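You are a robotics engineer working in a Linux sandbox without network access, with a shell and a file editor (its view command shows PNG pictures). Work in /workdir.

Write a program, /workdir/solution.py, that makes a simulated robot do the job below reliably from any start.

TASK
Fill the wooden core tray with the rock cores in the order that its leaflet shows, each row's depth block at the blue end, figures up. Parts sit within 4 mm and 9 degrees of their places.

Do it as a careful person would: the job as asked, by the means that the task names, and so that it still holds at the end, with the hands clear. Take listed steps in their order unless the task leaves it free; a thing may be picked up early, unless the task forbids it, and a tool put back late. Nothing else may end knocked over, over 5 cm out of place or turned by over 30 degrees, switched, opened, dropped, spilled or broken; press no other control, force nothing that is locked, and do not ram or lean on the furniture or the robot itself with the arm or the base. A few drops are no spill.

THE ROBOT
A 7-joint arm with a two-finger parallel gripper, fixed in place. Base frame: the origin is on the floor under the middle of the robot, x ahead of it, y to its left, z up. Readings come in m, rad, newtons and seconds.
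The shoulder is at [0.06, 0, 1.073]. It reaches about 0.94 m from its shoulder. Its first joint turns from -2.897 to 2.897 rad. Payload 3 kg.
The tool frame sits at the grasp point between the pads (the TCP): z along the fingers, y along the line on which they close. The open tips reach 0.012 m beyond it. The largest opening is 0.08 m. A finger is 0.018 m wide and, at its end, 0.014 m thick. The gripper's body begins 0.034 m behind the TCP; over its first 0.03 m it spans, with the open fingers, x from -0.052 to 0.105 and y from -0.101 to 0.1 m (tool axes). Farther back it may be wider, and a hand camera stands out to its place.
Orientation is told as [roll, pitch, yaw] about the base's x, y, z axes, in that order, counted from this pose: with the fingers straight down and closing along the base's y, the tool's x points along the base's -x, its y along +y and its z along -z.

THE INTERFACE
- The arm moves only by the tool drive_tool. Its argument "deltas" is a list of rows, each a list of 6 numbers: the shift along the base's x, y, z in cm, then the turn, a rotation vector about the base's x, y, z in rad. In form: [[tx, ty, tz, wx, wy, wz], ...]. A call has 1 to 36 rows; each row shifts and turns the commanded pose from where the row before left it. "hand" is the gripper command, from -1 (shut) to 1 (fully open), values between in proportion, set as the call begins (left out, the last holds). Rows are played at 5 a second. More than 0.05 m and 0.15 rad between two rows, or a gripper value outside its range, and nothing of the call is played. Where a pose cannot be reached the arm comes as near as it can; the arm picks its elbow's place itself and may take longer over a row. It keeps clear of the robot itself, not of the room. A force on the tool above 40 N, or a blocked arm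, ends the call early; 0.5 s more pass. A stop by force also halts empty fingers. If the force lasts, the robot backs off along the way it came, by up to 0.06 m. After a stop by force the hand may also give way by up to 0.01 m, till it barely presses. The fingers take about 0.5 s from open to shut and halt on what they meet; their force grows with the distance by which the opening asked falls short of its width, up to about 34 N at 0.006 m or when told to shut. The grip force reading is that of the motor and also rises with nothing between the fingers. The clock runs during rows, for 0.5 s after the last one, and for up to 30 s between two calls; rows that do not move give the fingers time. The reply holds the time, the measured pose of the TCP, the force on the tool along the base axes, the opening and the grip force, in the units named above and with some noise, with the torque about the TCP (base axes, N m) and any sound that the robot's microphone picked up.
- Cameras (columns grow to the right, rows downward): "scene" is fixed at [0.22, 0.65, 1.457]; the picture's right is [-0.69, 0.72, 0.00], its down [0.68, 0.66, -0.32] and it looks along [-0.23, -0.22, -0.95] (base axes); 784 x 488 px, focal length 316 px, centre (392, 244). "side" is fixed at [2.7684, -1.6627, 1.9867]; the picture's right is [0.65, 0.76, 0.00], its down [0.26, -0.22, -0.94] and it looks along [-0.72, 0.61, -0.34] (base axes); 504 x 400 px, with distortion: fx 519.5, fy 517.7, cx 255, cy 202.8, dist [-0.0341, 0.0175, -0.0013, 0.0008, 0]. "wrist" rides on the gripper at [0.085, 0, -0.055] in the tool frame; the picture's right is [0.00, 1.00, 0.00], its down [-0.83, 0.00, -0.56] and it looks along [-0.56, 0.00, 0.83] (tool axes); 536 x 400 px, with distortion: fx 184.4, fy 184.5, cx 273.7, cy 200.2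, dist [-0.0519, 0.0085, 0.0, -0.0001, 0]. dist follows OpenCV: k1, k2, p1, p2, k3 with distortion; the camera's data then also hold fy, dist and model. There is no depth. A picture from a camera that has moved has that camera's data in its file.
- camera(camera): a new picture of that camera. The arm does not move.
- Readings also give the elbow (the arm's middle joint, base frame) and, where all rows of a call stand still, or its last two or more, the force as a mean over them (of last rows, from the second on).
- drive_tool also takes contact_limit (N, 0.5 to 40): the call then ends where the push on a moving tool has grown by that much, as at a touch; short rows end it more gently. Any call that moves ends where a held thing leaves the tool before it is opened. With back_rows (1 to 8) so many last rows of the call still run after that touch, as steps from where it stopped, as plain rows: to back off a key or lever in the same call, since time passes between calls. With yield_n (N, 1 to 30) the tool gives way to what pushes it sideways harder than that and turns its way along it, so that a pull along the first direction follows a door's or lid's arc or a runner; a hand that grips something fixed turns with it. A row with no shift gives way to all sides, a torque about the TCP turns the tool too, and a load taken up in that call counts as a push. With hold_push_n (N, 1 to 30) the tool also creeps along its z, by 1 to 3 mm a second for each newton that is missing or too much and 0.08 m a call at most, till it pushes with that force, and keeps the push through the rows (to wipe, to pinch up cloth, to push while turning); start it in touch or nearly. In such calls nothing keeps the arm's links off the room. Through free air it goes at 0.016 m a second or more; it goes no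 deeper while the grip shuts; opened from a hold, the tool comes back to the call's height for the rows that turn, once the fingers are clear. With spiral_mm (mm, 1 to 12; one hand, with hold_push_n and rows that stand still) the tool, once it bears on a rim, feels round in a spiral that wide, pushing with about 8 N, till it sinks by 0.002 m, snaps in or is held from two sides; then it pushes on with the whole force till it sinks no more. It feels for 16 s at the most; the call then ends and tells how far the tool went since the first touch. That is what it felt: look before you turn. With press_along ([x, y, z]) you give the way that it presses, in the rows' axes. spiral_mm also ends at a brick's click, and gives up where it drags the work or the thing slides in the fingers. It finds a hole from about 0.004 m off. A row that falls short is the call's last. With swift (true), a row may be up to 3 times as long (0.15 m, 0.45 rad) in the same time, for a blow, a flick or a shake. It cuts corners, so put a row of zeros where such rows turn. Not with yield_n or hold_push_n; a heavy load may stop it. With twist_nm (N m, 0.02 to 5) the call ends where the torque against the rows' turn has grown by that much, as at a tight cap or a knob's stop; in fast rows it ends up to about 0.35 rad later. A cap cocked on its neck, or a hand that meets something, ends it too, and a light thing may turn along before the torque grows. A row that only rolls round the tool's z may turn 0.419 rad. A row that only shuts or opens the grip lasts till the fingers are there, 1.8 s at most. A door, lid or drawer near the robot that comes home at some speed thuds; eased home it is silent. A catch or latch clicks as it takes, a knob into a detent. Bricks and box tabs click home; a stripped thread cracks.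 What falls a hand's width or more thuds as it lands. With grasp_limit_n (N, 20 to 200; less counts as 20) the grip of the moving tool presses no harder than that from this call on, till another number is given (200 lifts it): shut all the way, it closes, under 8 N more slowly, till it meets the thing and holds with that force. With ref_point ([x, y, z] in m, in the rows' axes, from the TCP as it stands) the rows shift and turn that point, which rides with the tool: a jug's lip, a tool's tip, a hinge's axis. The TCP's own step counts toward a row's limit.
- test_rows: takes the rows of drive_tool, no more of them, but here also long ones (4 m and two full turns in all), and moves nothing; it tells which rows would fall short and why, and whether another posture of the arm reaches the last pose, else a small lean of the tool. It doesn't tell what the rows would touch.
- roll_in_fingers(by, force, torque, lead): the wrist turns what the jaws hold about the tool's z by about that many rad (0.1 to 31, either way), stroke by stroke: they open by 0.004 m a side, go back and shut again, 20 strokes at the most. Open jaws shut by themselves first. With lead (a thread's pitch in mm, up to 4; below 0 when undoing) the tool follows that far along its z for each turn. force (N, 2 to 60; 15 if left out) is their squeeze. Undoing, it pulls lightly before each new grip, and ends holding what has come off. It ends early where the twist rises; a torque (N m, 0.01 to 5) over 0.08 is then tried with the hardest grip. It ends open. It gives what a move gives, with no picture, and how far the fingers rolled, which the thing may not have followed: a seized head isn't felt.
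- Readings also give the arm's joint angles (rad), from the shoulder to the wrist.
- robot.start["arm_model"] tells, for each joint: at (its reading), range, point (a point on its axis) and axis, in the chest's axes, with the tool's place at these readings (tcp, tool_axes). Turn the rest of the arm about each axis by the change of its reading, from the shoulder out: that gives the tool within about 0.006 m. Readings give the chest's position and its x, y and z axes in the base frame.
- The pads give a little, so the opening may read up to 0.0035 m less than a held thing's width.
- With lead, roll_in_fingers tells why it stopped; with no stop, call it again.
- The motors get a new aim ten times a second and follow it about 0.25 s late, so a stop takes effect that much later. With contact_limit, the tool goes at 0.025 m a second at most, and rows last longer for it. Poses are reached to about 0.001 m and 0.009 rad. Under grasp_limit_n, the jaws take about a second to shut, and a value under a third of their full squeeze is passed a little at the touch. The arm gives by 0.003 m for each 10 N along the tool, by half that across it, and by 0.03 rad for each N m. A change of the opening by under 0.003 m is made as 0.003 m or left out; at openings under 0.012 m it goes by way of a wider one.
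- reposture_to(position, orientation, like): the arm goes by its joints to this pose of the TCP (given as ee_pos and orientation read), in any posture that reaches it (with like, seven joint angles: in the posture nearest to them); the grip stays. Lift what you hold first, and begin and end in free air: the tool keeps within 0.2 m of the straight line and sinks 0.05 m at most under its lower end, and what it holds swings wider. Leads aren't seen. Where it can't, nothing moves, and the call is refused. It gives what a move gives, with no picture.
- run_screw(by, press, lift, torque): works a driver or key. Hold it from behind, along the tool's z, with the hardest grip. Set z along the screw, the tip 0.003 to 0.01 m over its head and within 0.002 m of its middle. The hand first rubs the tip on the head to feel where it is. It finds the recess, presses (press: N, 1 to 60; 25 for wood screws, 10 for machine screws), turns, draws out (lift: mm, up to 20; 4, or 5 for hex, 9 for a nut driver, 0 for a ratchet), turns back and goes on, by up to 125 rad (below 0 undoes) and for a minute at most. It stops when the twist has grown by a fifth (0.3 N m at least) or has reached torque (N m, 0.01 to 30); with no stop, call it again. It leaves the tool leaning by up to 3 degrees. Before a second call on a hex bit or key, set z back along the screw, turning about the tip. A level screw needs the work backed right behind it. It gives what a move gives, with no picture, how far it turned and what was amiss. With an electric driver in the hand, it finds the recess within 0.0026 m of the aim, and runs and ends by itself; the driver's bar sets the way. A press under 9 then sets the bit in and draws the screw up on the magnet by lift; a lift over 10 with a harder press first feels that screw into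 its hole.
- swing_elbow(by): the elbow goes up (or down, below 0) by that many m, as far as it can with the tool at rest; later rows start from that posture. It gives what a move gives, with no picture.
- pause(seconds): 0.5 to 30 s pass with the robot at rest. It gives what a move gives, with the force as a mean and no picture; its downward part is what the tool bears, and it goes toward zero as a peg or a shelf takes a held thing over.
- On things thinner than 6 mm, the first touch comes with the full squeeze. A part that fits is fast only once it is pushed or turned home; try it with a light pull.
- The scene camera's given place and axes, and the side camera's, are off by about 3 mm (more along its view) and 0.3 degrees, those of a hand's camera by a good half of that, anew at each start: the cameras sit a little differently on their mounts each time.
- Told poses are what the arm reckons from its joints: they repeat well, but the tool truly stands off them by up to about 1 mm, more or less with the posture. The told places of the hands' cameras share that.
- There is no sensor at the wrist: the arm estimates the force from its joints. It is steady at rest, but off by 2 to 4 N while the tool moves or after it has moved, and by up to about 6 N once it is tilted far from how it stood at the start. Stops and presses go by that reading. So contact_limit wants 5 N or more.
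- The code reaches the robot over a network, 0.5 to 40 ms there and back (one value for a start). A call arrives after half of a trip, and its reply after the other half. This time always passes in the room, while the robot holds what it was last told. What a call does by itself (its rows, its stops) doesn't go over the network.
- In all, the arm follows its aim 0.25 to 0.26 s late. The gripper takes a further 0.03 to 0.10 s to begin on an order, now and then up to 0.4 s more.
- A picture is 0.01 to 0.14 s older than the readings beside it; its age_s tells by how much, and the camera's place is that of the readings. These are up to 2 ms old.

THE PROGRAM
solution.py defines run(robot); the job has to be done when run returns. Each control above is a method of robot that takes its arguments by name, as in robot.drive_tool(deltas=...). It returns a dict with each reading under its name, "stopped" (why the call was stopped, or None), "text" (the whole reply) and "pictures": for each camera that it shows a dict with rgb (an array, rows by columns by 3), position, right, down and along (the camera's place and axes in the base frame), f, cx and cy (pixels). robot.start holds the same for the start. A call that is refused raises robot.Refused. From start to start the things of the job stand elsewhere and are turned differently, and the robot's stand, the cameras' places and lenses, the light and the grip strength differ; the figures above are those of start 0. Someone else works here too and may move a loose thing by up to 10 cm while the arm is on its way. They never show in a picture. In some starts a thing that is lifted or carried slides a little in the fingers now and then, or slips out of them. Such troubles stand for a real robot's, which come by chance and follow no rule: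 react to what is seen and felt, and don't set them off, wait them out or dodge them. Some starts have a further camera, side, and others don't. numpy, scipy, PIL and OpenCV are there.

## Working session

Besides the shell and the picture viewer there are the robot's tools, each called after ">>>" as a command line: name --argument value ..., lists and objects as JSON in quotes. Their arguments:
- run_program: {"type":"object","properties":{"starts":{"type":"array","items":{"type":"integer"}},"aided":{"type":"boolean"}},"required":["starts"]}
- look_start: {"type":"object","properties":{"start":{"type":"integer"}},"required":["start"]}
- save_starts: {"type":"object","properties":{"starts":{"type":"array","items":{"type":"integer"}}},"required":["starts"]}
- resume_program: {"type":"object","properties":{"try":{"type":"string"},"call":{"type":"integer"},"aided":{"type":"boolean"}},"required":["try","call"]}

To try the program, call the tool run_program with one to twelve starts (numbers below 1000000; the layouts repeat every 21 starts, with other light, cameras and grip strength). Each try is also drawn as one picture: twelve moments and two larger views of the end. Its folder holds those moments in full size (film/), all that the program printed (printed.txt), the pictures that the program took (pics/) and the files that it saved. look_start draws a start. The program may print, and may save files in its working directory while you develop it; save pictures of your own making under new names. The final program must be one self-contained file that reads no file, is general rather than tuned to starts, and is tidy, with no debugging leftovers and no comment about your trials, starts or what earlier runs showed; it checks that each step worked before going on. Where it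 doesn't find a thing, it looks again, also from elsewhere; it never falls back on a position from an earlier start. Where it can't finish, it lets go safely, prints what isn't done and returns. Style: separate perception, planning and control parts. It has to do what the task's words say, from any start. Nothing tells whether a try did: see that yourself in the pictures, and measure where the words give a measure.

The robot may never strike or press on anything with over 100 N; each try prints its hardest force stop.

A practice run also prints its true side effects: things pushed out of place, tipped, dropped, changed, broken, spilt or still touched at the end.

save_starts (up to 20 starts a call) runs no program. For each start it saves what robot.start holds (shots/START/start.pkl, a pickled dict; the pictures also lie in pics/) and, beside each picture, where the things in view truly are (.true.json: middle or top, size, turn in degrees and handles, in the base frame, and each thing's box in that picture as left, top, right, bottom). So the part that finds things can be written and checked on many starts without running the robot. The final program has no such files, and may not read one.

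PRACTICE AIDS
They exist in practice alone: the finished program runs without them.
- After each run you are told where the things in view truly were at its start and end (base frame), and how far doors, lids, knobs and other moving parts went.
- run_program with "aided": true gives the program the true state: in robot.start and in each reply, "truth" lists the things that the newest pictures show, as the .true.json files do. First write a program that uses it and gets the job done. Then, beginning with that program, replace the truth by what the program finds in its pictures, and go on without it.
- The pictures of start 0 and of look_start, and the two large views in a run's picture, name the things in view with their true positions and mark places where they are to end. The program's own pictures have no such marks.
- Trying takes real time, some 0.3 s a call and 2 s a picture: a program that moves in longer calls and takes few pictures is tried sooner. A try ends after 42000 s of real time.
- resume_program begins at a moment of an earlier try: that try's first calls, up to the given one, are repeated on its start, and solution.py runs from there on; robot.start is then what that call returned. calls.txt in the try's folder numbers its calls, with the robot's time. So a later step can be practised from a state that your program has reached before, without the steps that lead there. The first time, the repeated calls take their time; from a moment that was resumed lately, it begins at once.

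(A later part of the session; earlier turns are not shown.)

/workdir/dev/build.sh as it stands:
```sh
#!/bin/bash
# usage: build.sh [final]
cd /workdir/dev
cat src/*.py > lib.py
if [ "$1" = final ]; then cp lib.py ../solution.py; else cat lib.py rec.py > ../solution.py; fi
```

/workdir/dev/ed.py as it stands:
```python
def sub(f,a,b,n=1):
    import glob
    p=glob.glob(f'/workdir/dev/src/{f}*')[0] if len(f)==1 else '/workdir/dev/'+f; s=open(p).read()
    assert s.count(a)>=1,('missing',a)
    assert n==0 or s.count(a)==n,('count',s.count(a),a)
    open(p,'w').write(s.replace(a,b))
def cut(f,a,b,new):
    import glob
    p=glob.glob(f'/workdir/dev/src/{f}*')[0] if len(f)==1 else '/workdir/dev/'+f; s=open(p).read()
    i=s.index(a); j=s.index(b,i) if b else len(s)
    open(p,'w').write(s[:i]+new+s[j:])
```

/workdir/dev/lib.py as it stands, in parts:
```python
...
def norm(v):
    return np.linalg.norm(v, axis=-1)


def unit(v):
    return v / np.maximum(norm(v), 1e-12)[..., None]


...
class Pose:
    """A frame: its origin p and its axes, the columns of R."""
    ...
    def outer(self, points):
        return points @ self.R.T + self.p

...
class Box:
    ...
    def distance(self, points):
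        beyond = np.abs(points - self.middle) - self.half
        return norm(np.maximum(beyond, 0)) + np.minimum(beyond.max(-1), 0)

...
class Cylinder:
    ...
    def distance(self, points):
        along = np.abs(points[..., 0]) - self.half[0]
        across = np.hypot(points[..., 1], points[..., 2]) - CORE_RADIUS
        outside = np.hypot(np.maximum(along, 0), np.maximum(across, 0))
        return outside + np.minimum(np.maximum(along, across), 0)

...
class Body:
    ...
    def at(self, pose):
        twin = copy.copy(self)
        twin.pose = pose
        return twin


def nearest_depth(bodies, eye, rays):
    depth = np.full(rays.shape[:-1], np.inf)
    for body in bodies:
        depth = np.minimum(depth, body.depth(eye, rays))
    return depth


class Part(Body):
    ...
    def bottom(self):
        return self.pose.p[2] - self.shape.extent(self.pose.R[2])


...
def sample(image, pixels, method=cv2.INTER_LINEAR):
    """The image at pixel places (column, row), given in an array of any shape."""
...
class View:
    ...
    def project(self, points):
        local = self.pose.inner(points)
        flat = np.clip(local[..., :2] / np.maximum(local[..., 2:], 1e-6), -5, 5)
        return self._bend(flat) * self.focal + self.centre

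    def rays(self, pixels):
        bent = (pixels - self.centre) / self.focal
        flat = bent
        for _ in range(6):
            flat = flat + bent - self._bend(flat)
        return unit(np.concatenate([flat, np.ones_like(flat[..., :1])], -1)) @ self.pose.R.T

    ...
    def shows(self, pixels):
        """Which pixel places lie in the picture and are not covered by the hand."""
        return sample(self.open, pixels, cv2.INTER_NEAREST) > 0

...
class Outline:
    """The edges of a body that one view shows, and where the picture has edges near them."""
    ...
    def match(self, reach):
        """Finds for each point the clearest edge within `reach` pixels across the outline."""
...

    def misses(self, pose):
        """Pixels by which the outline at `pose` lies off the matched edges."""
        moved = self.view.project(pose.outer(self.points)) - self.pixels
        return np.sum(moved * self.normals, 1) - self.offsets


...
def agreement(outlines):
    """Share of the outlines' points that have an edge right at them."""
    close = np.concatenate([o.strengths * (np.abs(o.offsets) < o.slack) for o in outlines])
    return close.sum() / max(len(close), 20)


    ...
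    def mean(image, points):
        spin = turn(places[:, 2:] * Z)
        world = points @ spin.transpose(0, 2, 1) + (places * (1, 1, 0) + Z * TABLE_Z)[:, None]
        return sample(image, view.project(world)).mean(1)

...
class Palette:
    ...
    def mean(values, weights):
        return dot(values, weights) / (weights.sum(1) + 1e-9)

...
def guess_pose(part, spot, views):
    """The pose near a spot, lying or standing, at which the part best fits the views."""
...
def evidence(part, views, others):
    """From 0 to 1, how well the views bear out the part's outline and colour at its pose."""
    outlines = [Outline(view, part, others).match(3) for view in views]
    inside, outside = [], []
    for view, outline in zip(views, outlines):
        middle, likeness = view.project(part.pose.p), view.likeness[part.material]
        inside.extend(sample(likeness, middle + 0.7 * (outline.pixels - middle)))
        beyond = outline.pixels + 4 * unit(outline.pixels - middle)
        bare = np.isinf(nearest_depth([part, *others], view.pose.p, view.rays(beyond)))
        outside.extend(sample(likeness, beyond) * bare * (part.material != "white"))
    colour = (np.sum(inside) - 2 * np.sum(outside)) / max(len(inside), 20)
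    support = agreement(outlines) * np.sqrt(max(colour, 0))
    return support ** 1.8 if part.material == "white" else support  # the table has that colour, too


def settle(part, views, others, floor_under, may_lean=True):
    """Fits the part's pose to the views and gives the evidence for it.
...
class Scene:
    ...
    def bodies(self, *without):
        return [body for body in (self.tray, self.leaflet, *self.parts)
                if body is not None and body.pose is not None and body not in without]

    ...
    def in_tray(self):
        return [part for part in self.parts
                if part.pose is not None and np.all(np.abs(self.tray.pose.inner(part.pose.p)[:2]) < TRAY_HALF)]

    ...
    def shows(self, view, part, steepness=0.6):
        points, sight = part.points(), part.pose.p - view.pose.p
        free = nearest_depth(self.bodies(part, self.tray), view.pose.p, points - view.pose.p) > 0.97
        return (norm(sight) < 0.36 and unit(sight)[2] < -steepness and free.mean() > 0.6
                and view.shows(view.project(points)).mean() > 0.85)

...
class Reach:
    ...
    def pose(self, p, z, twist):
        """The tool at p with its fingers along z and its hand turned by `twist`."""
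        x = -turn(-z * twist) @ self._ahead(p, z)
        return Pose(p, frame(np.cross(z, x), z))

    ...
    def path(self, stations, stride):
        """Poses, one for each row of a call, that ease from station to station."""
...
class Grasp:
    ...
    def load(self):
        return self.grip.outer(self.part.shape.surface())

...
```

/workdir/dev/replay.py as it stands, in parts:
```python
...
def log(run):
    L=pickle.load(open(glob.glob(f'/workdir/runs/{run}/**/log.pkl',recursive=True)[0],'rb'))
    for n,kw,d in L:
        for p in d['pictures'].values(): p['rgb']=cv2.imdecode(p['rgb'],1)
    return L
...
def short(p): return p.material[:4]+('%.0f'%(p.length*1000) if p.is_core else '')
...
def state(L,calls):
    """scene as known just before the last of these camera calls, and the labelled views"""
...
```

View /workdir/dev/o.png

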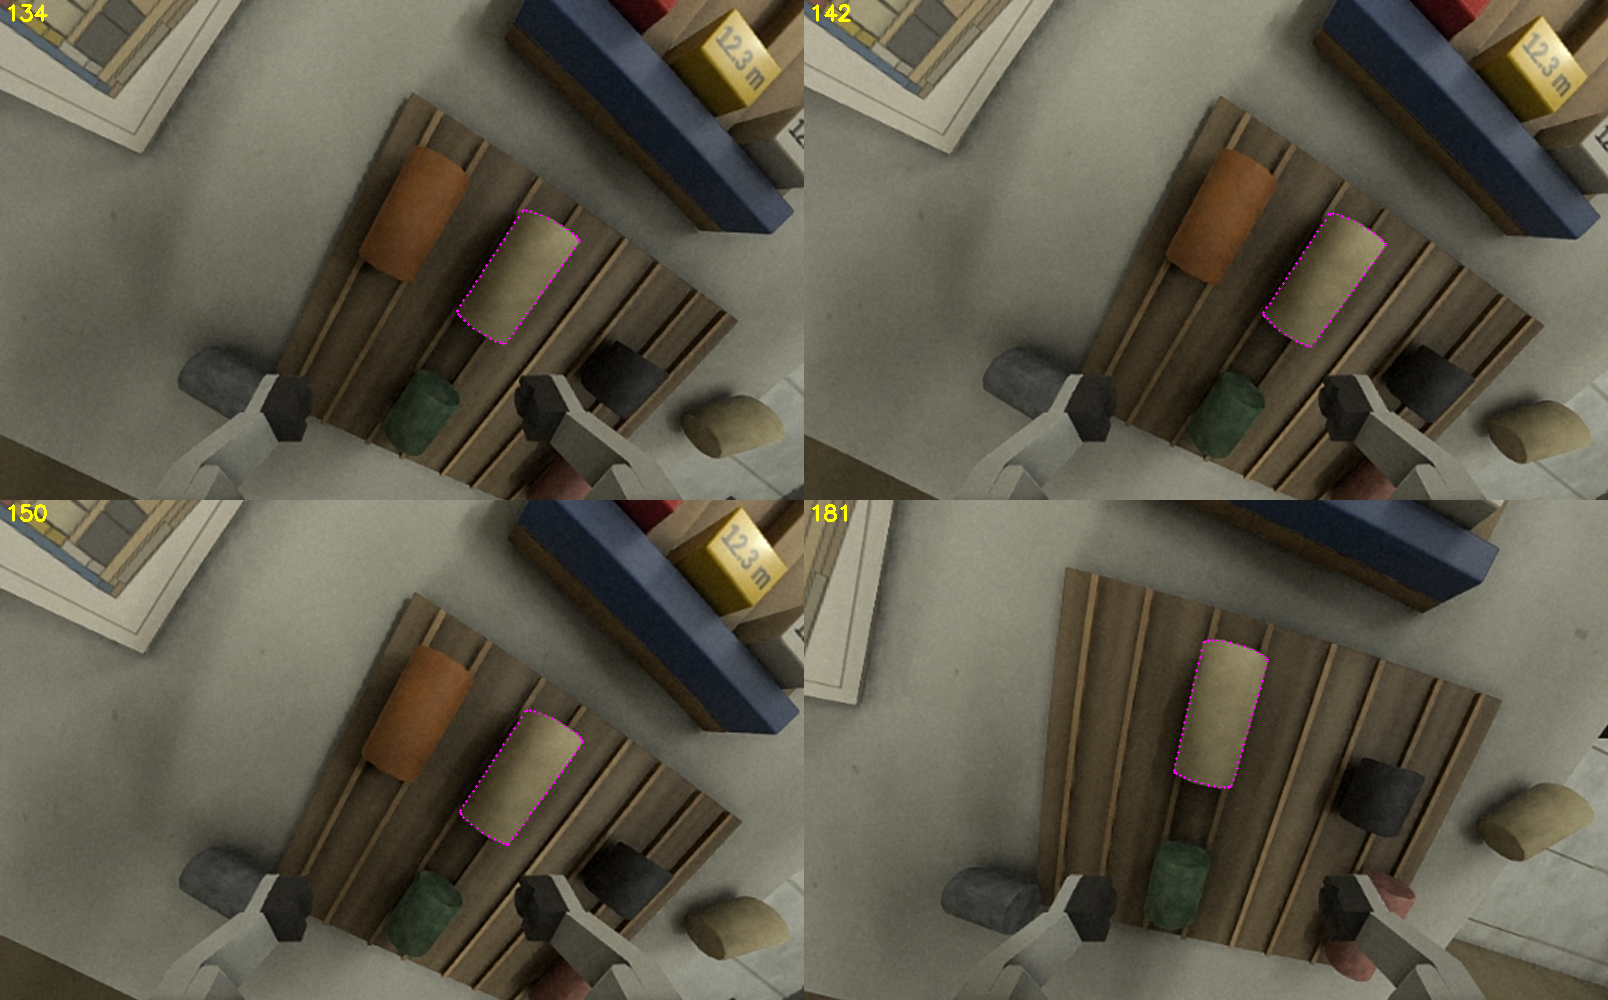

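```bash
cd /workdir/dev; python - <<'E'
from replay import *
L=log('018_start61'); ims=[]
for c in (134,183):
    S,V=state(L,[c])[-2:]; v=V[0]; p=[p for p in S.parts if short(p)=='lime72'][0]
    o=Outline(v,p,[]).match(3); m=v.project(p.pose.p); lk=v.likeness['limestone']
    ins=m+.7*(o.pixels-m); out=o.pixels+4*unit(o.pixels-m)
    print(agreement([o]),sample(lk,ins).mean(),sample(lk,out).mean(),S.palette.tint)
    rgb=cv2.GaussianBlur(v.rgb,(0,0),.8)/S.palette.tint; light=rgb[...,1]
    grey=(v.open>0)&(np.ptp(rgb,axis=-1)<.08*light)&(light>.8*np.median(light)); level=np.median(light[grey]); print(level,grey.sum())
    r,g,b=np.log(rgb/level+.05).transpose(2,0,1); l=(r+g+b)/3; col=np.dstack([l,r-g+.055*l,g-b+.09*l]).astype(np.float32)
    print(np.percentile(sample(col,ins),[10,50,90],axis=0).round(3)); print(np.percentile(sample(col,out),[10,50,90],axis=0).round(3))
    ims.append(np.hstack([v.rgb,255*np.dstack([v.likeness['wood'],lk,v.likeness['white']])]))
cv2.imwrite('o.png',np.vstack(ims)[...,::-1])
E
```

```text
0.9824971 0.50571567 0.21820442 [1.0079236  1.         0.88094175]
111.043594 82764
[[-0.78   0.06   0.177]
 [-0.21   0.074  0.19 ]
 [ 0.078  0.104  0.239]]
[[-1.967  0.066  0.094]
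 [-0.577  0.087  0.13 ]
 [-0.435  0.166  0.277]]
0.978984 0.7689705 0.20300278 [1.0079236  1.         0.88094175]
114.88685 69533
[[-0.426  0.053  0.161]
 [-0.245  0.067  0.179]
 [-0.067  0.077  0.203]]
[[-1.471  0.053  0.121]
 [-0.892  0.09   0.171]
 [-0.261  0.121  0.274]][ WARN:0@1.348] global loadsave.cpp:1063 imwrite_ Unsupported depth image for selected encoder is fallbacked to CV_8U.
```

View /workdir/dev/o.png

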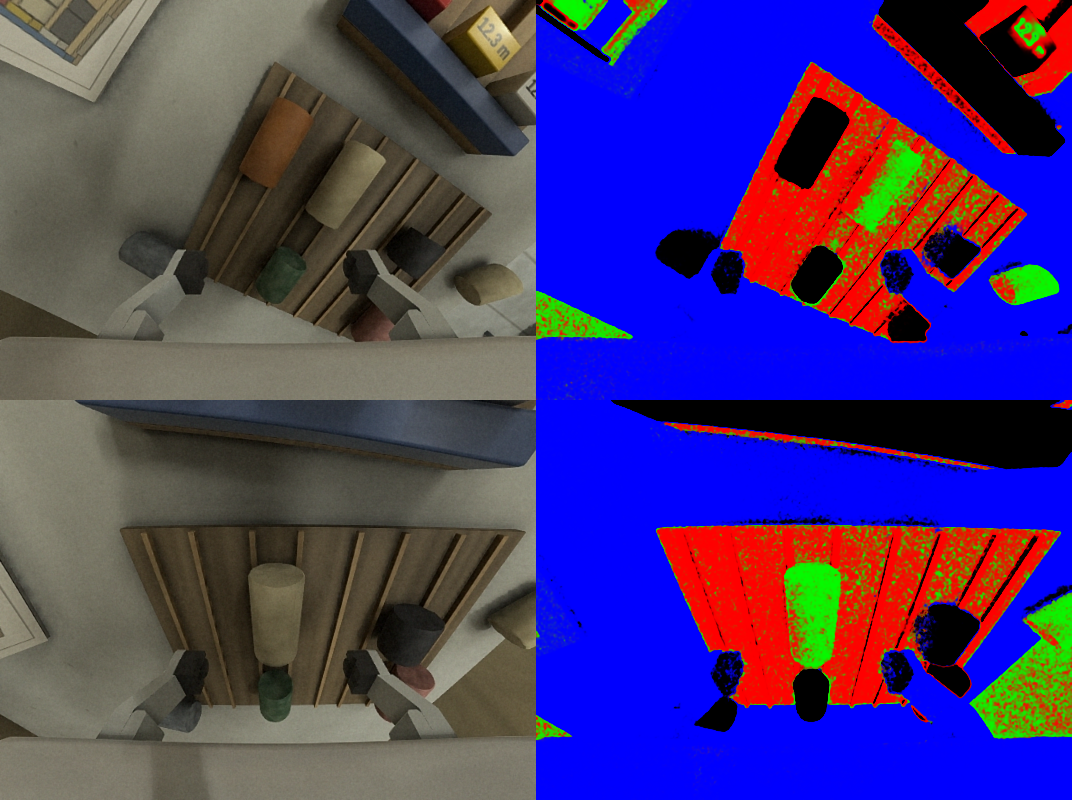

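```bash
cd /workdir/dev; cat > b8.py <<'E'
"""collects evidence ingredients for true and wrong hypotheses"""
import sys,re,os
from replay import *
def parts_of(part,views,others):
    outs=[Outline(v,part,others).match(3) for v in views]; I=[];O=[];M=[];I2=[]
    for v,o in zip(views,outs):
        m,lk=v.project(part.pose.p),v.likeness[part.material]
        I.extend(sample(lk,m+.7*(o.pixels-m))); I2.extend(sample(lk,m+.4*(o.pixels-m))); b=o.pixels+4*unit(o.pixels-m)
        bare=np.isinf(nearest_depth([part,*others],v.pose.p,v.rays(b)))
        O.extend(sample(lk,b)*bare); M.extend(o.strengths*(np.abs(o.offsets)<o.slack))
    return np.array([I,I2,O,M])
def work(run):
    T=open(f'/workdir/runs/{run}/dbg.txt').read().split('\n'); L=log(run); R=[]
    for k,l in enumerate(T):
        m=re.match(r'\[(\d+)\] PICKED (\w+\d\d) ',l)
        if not m: continue
        c0,name=int(m[1]),m[2]
        for c in (c0-5,c0-3):
            if L[c][0]!='camera' or 'state' not in L[c][2].get('notes',{}): continue
            S,V=state(L,[c])[-2:]; p=[p for p in S.parts if short(p)==name][0]
            if p.pose is None or p in S.in_tray(): continue
            oth=S.bodies(p); fl=lambda q:q.bottom()
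            t=p.at(p.pose); settle(t,V,oth,fl)
            if norm(t.pose.p-p.pose.p)>.006: continue
            R.append((run,c,name,'true',parts_of(t,V,oth)))
            for q in S.parts:
                if q is not p and q.material==p.material:
                    for e in(-1,1):
                        w=q.at(t.pose@Pose(e*X*(p.length-q.length)/2)); settle(w,V,oth,fl); R.append((run,c,name,short(q),parts_of(w,V,oth)))
            if p.material=='limestone':
                for e in(-1,1):
                    spot=t.pose.outer(e*.07*Y)
                    if min(b.distance(spot) for b in oth)>.02 and V[0].shows(V[0].project(spot)):
                        w=p.at(guess_pose(p,spot,V)); settle(w,V,oth+[t],fl)
                        if norm(w.pose.p-t.pose.p)>.035: R.append((run,c,name,'empty',parts_of(w,V,oth+[t])))
    return R
if __name__=='__main__':
    from multiprocessing import Pool
    runs=[d.split('/')[-1] for p in sys.argv[1:] for d in sorted(glob.glob(f'/workdir/runs/{p}*')) if os.path.exists(d+'/log.pkl') and '015_start36' not in d]
    R=sum(Pool(2).map(work,runs,1),[]); pickle.dump(R,open('/tmp/b8.pkl','wb')); print(len(R))
E
time OMP_NUM_THREADS=1 python b8.py 011 015 016 018; cat > b9.py <<'E'
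import pickle,numpy as np
R=pickle.load(open('/tmp/b8.pkl','rb'))
def mk(f):
    def g(A):
        I,I2,O,M=A; n=max(len(I),20); return M.sum()/n*np.sqrt(max(f(I,I2,O,M).sum()/n,0))
    return g
F={'now':lambda I,I2,O,M:I-2*O,'sq':lambda I,I2,O,M:I-2*O*O,'edge':lambda I,I2,O,M:I-(2.5-2*M)*O,'edge+I2':lambda I,I2,O,M:np.maximum(I,I2)-(2.5-2*M)*O,
'sq edge':lambda I,I2,O,M:I-(3-2*M)*O*O,'sq edge I2':lambda I,I2,O,M:(I+I2)/2-(3-2*M)*O*O,'cube':lambda I,I2,O,M:(I+I2)/2-2.5*O**3}
for k,f in F.items():
    g=mk(f); E=np.array([g(r[4]) for r in R]); kind=np.array([r[3] for r in R]); lime=np.array([r[2][:4]=='lime' for r in R])
    tr={r[:3]:e for r,e in zip(R,E) if r[3]=='true'}; mar=np.array([tr[r[:3]]-e for r,e in zip(R,E) if r[3] not in('true','empty')])
    w=(kind!='true')&(kind!='empty'); pc=lambda a,q:np.round(np.percentile(a,q),2)
    print('%-11s'%k,'true lime',pc(E[(kind=='true')&lime],[0,2,5,20]),'other',pc(E[(kind=='true')&~lime],[0,2,5,20]),'wrong',pc(E[w],[50,80,95,99]),'margin',pc(mar,[0,1,5,20]),'empty',pc(E[kind=='empty'],[80,95,100]))
E
python b9.py
```

```text
2029
now         true lime [0.4  0.44 0.63 0.7 ] other [0.44 0.64 0.79 0.93] wrong [0.53 0.62 0.71 0.76] margin [-0.42  0.15  0.21  0.28] empty [0.24 0.43 0.51]
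sq          true lime [0.44 0.48 0.81 0.86] other [0.48 0.68 0.83 0.93] wrong [0.56 0.65 0.72 0.77] margin [-0.39  0.15  0.2   0.28] empty [0.29 0.48 0.55]
edge        true lime [0.35 0.4  0.8  0.86] other [0.47 0.69 0.83 0.93] wrong [0.54 0.64 0.72 0.78] margin [-0.47  0.15  0.22  0.3 ] empty [0.24 0.45 0.53]
edge+I2     true lime [0.4  0.44 0.85 0.89] other [0.47 0.7  0.85 0.93] wrong [0.57 0.68 0.75 0.83] margin [-0.46  0.1   0.18  0.27] empty [0.27 0.48 0.57]
sq edge     true lime [0.36 0.39 0.81 0.88] other [0.48 0.7  0.84 0.93] wrong [0.52 0.63 0.7  0.77] margin [-0.46  0.15  0.22  0.32] empty [0.26 0.47 0.54]
sq edge I2  true lime [0.38 0.41 0.82 0.89] other [0.48 0.7  0.84 0.93] wrong [0.53 0.65 0.72 0.8 ] margin [-0.46  0.14  0.21  0.29] empty [0.24 0.44 0.49]
cube        true lime [0.44 0.48 0.82 0.89] other [0.48 0.69 0.84 0.93] wrong [0.56 0.66 0.72 0.8 ] margin [-0.4   0.14  0.2   0.29] empty [0.25 0.46 0.51]
real	1m19.322s
user	2m31.220s
sys	0m1.229s
```

```bash
cd /workdir/dev; cat >> b9.py <<'E'
g=mk(F['sq edge I2']); h=mk(F['now']); k=mk(F['sq edge'])
for r in sorted([r for r in R if r[3]=='true'],key=lambda r:min(g(r[4]),h(r[4])))[:22]: print(r[:3],'%.2f %.2f %.2f'%(h(r[4]),k(r[4]),g(r[4])),r[4].mean(1).round(2),r[4].shape[1])
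E
python b9.py | tail -22
```

```text
('016_start38', 454, 'lime48') 0.40 0.38 0.38 [0.73 0.74 0.18 0.66] 111
('016_start38', 452, 'lime48') 0.40 0.36 0.40 [0.63 0.72 0.18 0.77] 74
('016_start38', 626, 'lime48') 0.43 0.39 0.41 [0.67 0.72 0.18 0.78] 74
('016_start38', 628, 'lime48') 0.46 0.41 0.41 [0.87 0.87 0.18 0.65] 111
('015_start40', 340, 'gnei52') 0.44 0.50 0.50 [0.89 0.89 0.14 0.56] 82
('015_start40', 338, 'gnei52') 0.47 0.48 0.48 [0.99 0.98 0.01 0.48] 82
('015_start41', 298, 'gnei52') 0.50 0.50 0.50 [0.94 0.97 0.   0.51] 76
('015_start40', 320, 'gnei52') 0.50 0.56 0.56 [0.94 0.94 0.12 0.6 ] 80
('015_start40', 318, 'gnei52') 0.52 0.56 0.56 [0.96 0.96 0.09 0.59] 78
('015_start30', 307, 'gnei52') 0.60 0.61 0.58 [0.48 0.4  0.   0.87] 117
('018_start59', 132, 'lime72') 0.59 0.87 0.88 [0.83 0.88 0.25 1.  ] 94
('018_start61', 363, 'gnei52') 0.62 0.75 0.75 [0.93 0.97 0.18 0.83] 78
('015_start30', 305, 'gnei52') 0.62 0.64 0.65 [0.88 0.96 0.02 0.68] 80
('016_start47', 192, 'lime96') 0.63 0.88 0.89 [0.97 0.98 0.27 0.96] 116
('016_start39', 194, 'lime96') 0.64 0.91 0.91 [0.98 0.98 0.28 0.98] 114
('018_start61', 215, 'lime96') 0.65 0.93 0.93 [0.97 0.98 0.27 1.  ] 110
('015_start30', 287, 'gnei52') 0.65 0.67 0.67 [0.93 0.94 0.02 0.69] 76
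('018_start61', 181, 'lime72') 0.66 0.87 0.89 [0.83 0.88 0.2  1.  ] 92
('016_start33', 300, 'lime72') 0.67 0.85 0.86 [0.79 0.81 0.17 1.  ] 92
('015_start28', 210, 'lime96') 0.67 0.91 0.91 [0.98 0.98 0.25 0.97] 110
('015_start40', 185, 'lime96') 0.67 0.93 0.93 [0.98 0.98 0.26 0.99] 112
('018_start59', 166, 'lime96') 0.67 0.93 0.93 [0.98 0.98 0.26 1.  ] 112
```

```bash
cd /workdir/dev; cat mk.py b7.py; ls /tmp/first | wc -l
```

```text
"""keeps the first 30 calls of each run in a small file"""
import pickle,glob,os
os.makedirs('/tmp/first',exist_ok=True)
for f in sorted(glob.glob('/workdir/runs/0[1-9][0-9]_*/log.pkl')):
    r=f.split('/')[-2]; o=f'/tmp/first/{r}.pkl'
    if not os.path.exists(o) and r[:3] not in('012','010'): pickle.dump(pickle.load(open(f,'rb'))[:30],open(o,'wb'))
"""tray measurement and survey, replayed"""
from replay import *
import os,time,sys
for f in sorted(os.listdir('/tmp/first')):
    if not f.startswith(tuple(sys.argv[1:]) or ''): continue
    L=first(f[:-4]); arm,sc,V=views(L[:29]); S=Scene(); t0=time.process_time()
    if 'scene' not in L[1][2]['pictures'] or len(V)!=13: print(f,'odd'); continue
    S.tray.pose=find_tray(View(L[1][2]['pictures']['scene'])); S.palette=Palette(S.tray,V[:5]); [S.palette.label(v) for v in V]; o=[]
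    for sh in (.02,.01):
        S.search_tray(V[:5],sh); m,fit=calibrate_mount(S.tray,V[:5]); o.append(round(float(fit),2))
    b=[round(float(blue_end_fit(S.tray.at(S.tray.pose@Pose(s)),V[:5])),2) for s in (0*X,WALL*X,-WALL*X,WALL*Y,ROW_PITCH*Y)]
    for v in V: v.pose=v.told@m
    S.table=S.tray.pose; S.leaflet=find_leaflet(S.tray,V); S.review(V); T={}
    for v in V: T.update(v.truth)
    print(f[:-4],o,b,np.round(S.tray.pose.p,4),[short(p) for p in S.missing()],[(short(p),round(norm(p.pose.p-T[tname(p)]['centre'])*1e3)) for p in S.parts if p.pose and tname(p) in T and norm(p.pose.p-T[tname(p)]['centre'])>.004],'%.0fs'%(time.process_time()-t0))
12
```

```bash
cd /workdir/dev; python - <<'E'
from ed import *
sub('d','''    def misses(self, pose):
        """Pixels by''','''    def hits(self):
        """For each point, how clear an edge lies right at it."""
        return self.strengths * (np.abs(self.offsets) < self.slack)

    def misses(self, pose):
        """Pixels by''')
sub('d','''    close = np.concatenate([o.strengths * (np.abs(o.offsets) < o.slack) for o in outlines])
    return close.sum() / max(len(close), 20)''','''    hits = np.concatenate([outline.hits() for outline in outlines])
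    return hits.sum() / max(len(hits), 20)''')
sub('f','''        outside.extend(sample(likeness, beyond) * bare * (part.material != "white"))
    colour = (np.sum(inside) - 2 * np.sum(outside)) / max(len(inside), 20)''','''        outside.extend(sample(likeness, beyond) ** 2 * (3 - 2 * outline.hits()) * bare * (part.material != "white"))
    colour = (np.sum(inside) - np.sum(outside)) / max(len(inside), 20)''')
E
./build.sh; python mk.py; (OMP_NUM_THREADS=1 python b7.py 011 013 015 > /tmp/a.txt & OMP_NUM_THREADS=1 python b7.py 016 017 018 > /tmp/b.txt; wait); cat /tmp/a.txt /tmp/b.txt | cut -c1-170
```

```text
011_start1 [0.94, 0.94] [0.98, 0.61, 0.0, 0.85, 0.69] [0.3427 0.4138 0.7392] [] [] 34s
011_start13 [0.93, 0.93] [0.97, 0.57, 0.0, 0.84, 0.69] [0.3424 0.4142 0.7395] [] [] 29s
011_start3 [0.98, 0.98] [0.99, 0.62, 0.02, 0.85, 0.69] [0.6344 0.0505 0.7392] [] [] 26s
011_start4 [0.86, 0.86] [0.98, 0.59, 0.0, 0.84, 0.69] [0.6615 0.237  0.7393] [] [('lime48', 4)] 27s
013_start2 [0.95, 0.96] [0.99, 0.57, 0.0, 0.85, 0.7] [0.3429 0.4839 0.7393] [] [] 28s
015_start28 [0.96, 0.96] [0.98, 0.61, 0.0, 0.84, 0.69] [0.5346 0.1    0.7396] [] [('gnei52', 4)] 27s
015_start30 [0.9, 0.9] [0.98, 0.58, 0.02, 0.86, 0.72] [6.851e-01 3.000e-04 7.396e-01] [] [] 29s
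015_start31 [0.95, 0.95] [0.99, 0.62, 0.01, 0.84, 0.67] [0.5348 0.1505 0.739 ] [] [] 35s
015_start36 [0.92, 0.92] [0.99, 0.59, 0.01, 0.85, 0.7] [0.4139 0.4141 0.7393] [] [] 29s
015_start40 [0.95, 0.95] [0.99, 0.56, 0.01, 0.86, 0.72] [0.6853 0.05   0.7401] [] [] 26s
015_start41 [0.93, 0.93] [0.97, 0.56, 0.0, 0.85, 0.71] [0.4138 0.4129 0.7396] [] [] 31s
016_start33 [0.95, 0.95] [0.99, 0.56, 0.0, 0.85, 0.7] [ 0.5351 -0.0503  0.7398] [] [] 34s
016_start38 [0.92, 0.92] [0.97, 0.6, 0.0, 0.84, 0.69] [0.4147 0.3423 0.7395] [] [] 29s
016_start39 [0.97, 0.97] [0.98, 0.63, 0.0, 0.84, 0.69] [ 0.585  -0.0494  0.7403] [] [] 30s
016_start42 [0.98, 0.98] [0.99, 0.59, 0.0, 0.85, 0.69] [0.4137 0.485  0.7403] [] [] 26s
016_start47 [0.92, 0.92] [0.98, 0.61, 0.02, 0.85, 0.69] [ 0.4848 -0.3428  0.7403] [] [] 28s
016_start48 [0.92, 0.92] [0.99, 0.59, 0.01, 0.85, 0.7] [0.485  0.4132 0.7395] [] [] 26s
017_start36 [0.92, 0.92] [0.99, 0.59, 0.01, 0.85, 0.7] [0.414  0.4138 0.7395] [] [] 28s
018_start50 [0.97, 0.97] [0.99, 0.6, 0.0, 0.85, 0.69] [0.4132 0.4126 0.7395] [] [] 32s
018_start53 [0.96, 0.96] [0.99, 0.58, 0.01, 0.85, 0.69] [0.5848 0.1005 0.7399] [] [] 26s
018_start56 [0.96, 0.96] [0.97, 0.61, 0.0, 0.84, 0.69] [ 0.4843 -0.3434  0.7393] [] [] 23s
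018_start58 [0.96, 0.96] [0.97, 0.6, 0.0, 0.84, 0.69] [0.4138 0.414  0.7397] [] [] 30s
018_start59 [0.97, 0.97] [0.96, 0.61, 0.0, 0.83, 0.68] [0.4138 0.342  0.7399] [] [] 25s
018_start61 [0.98, 0.98] [0.99, 0.6, 0.0, 0.85, 0.68] [0.685  0.0502 0.7396] [] [] 32s
```

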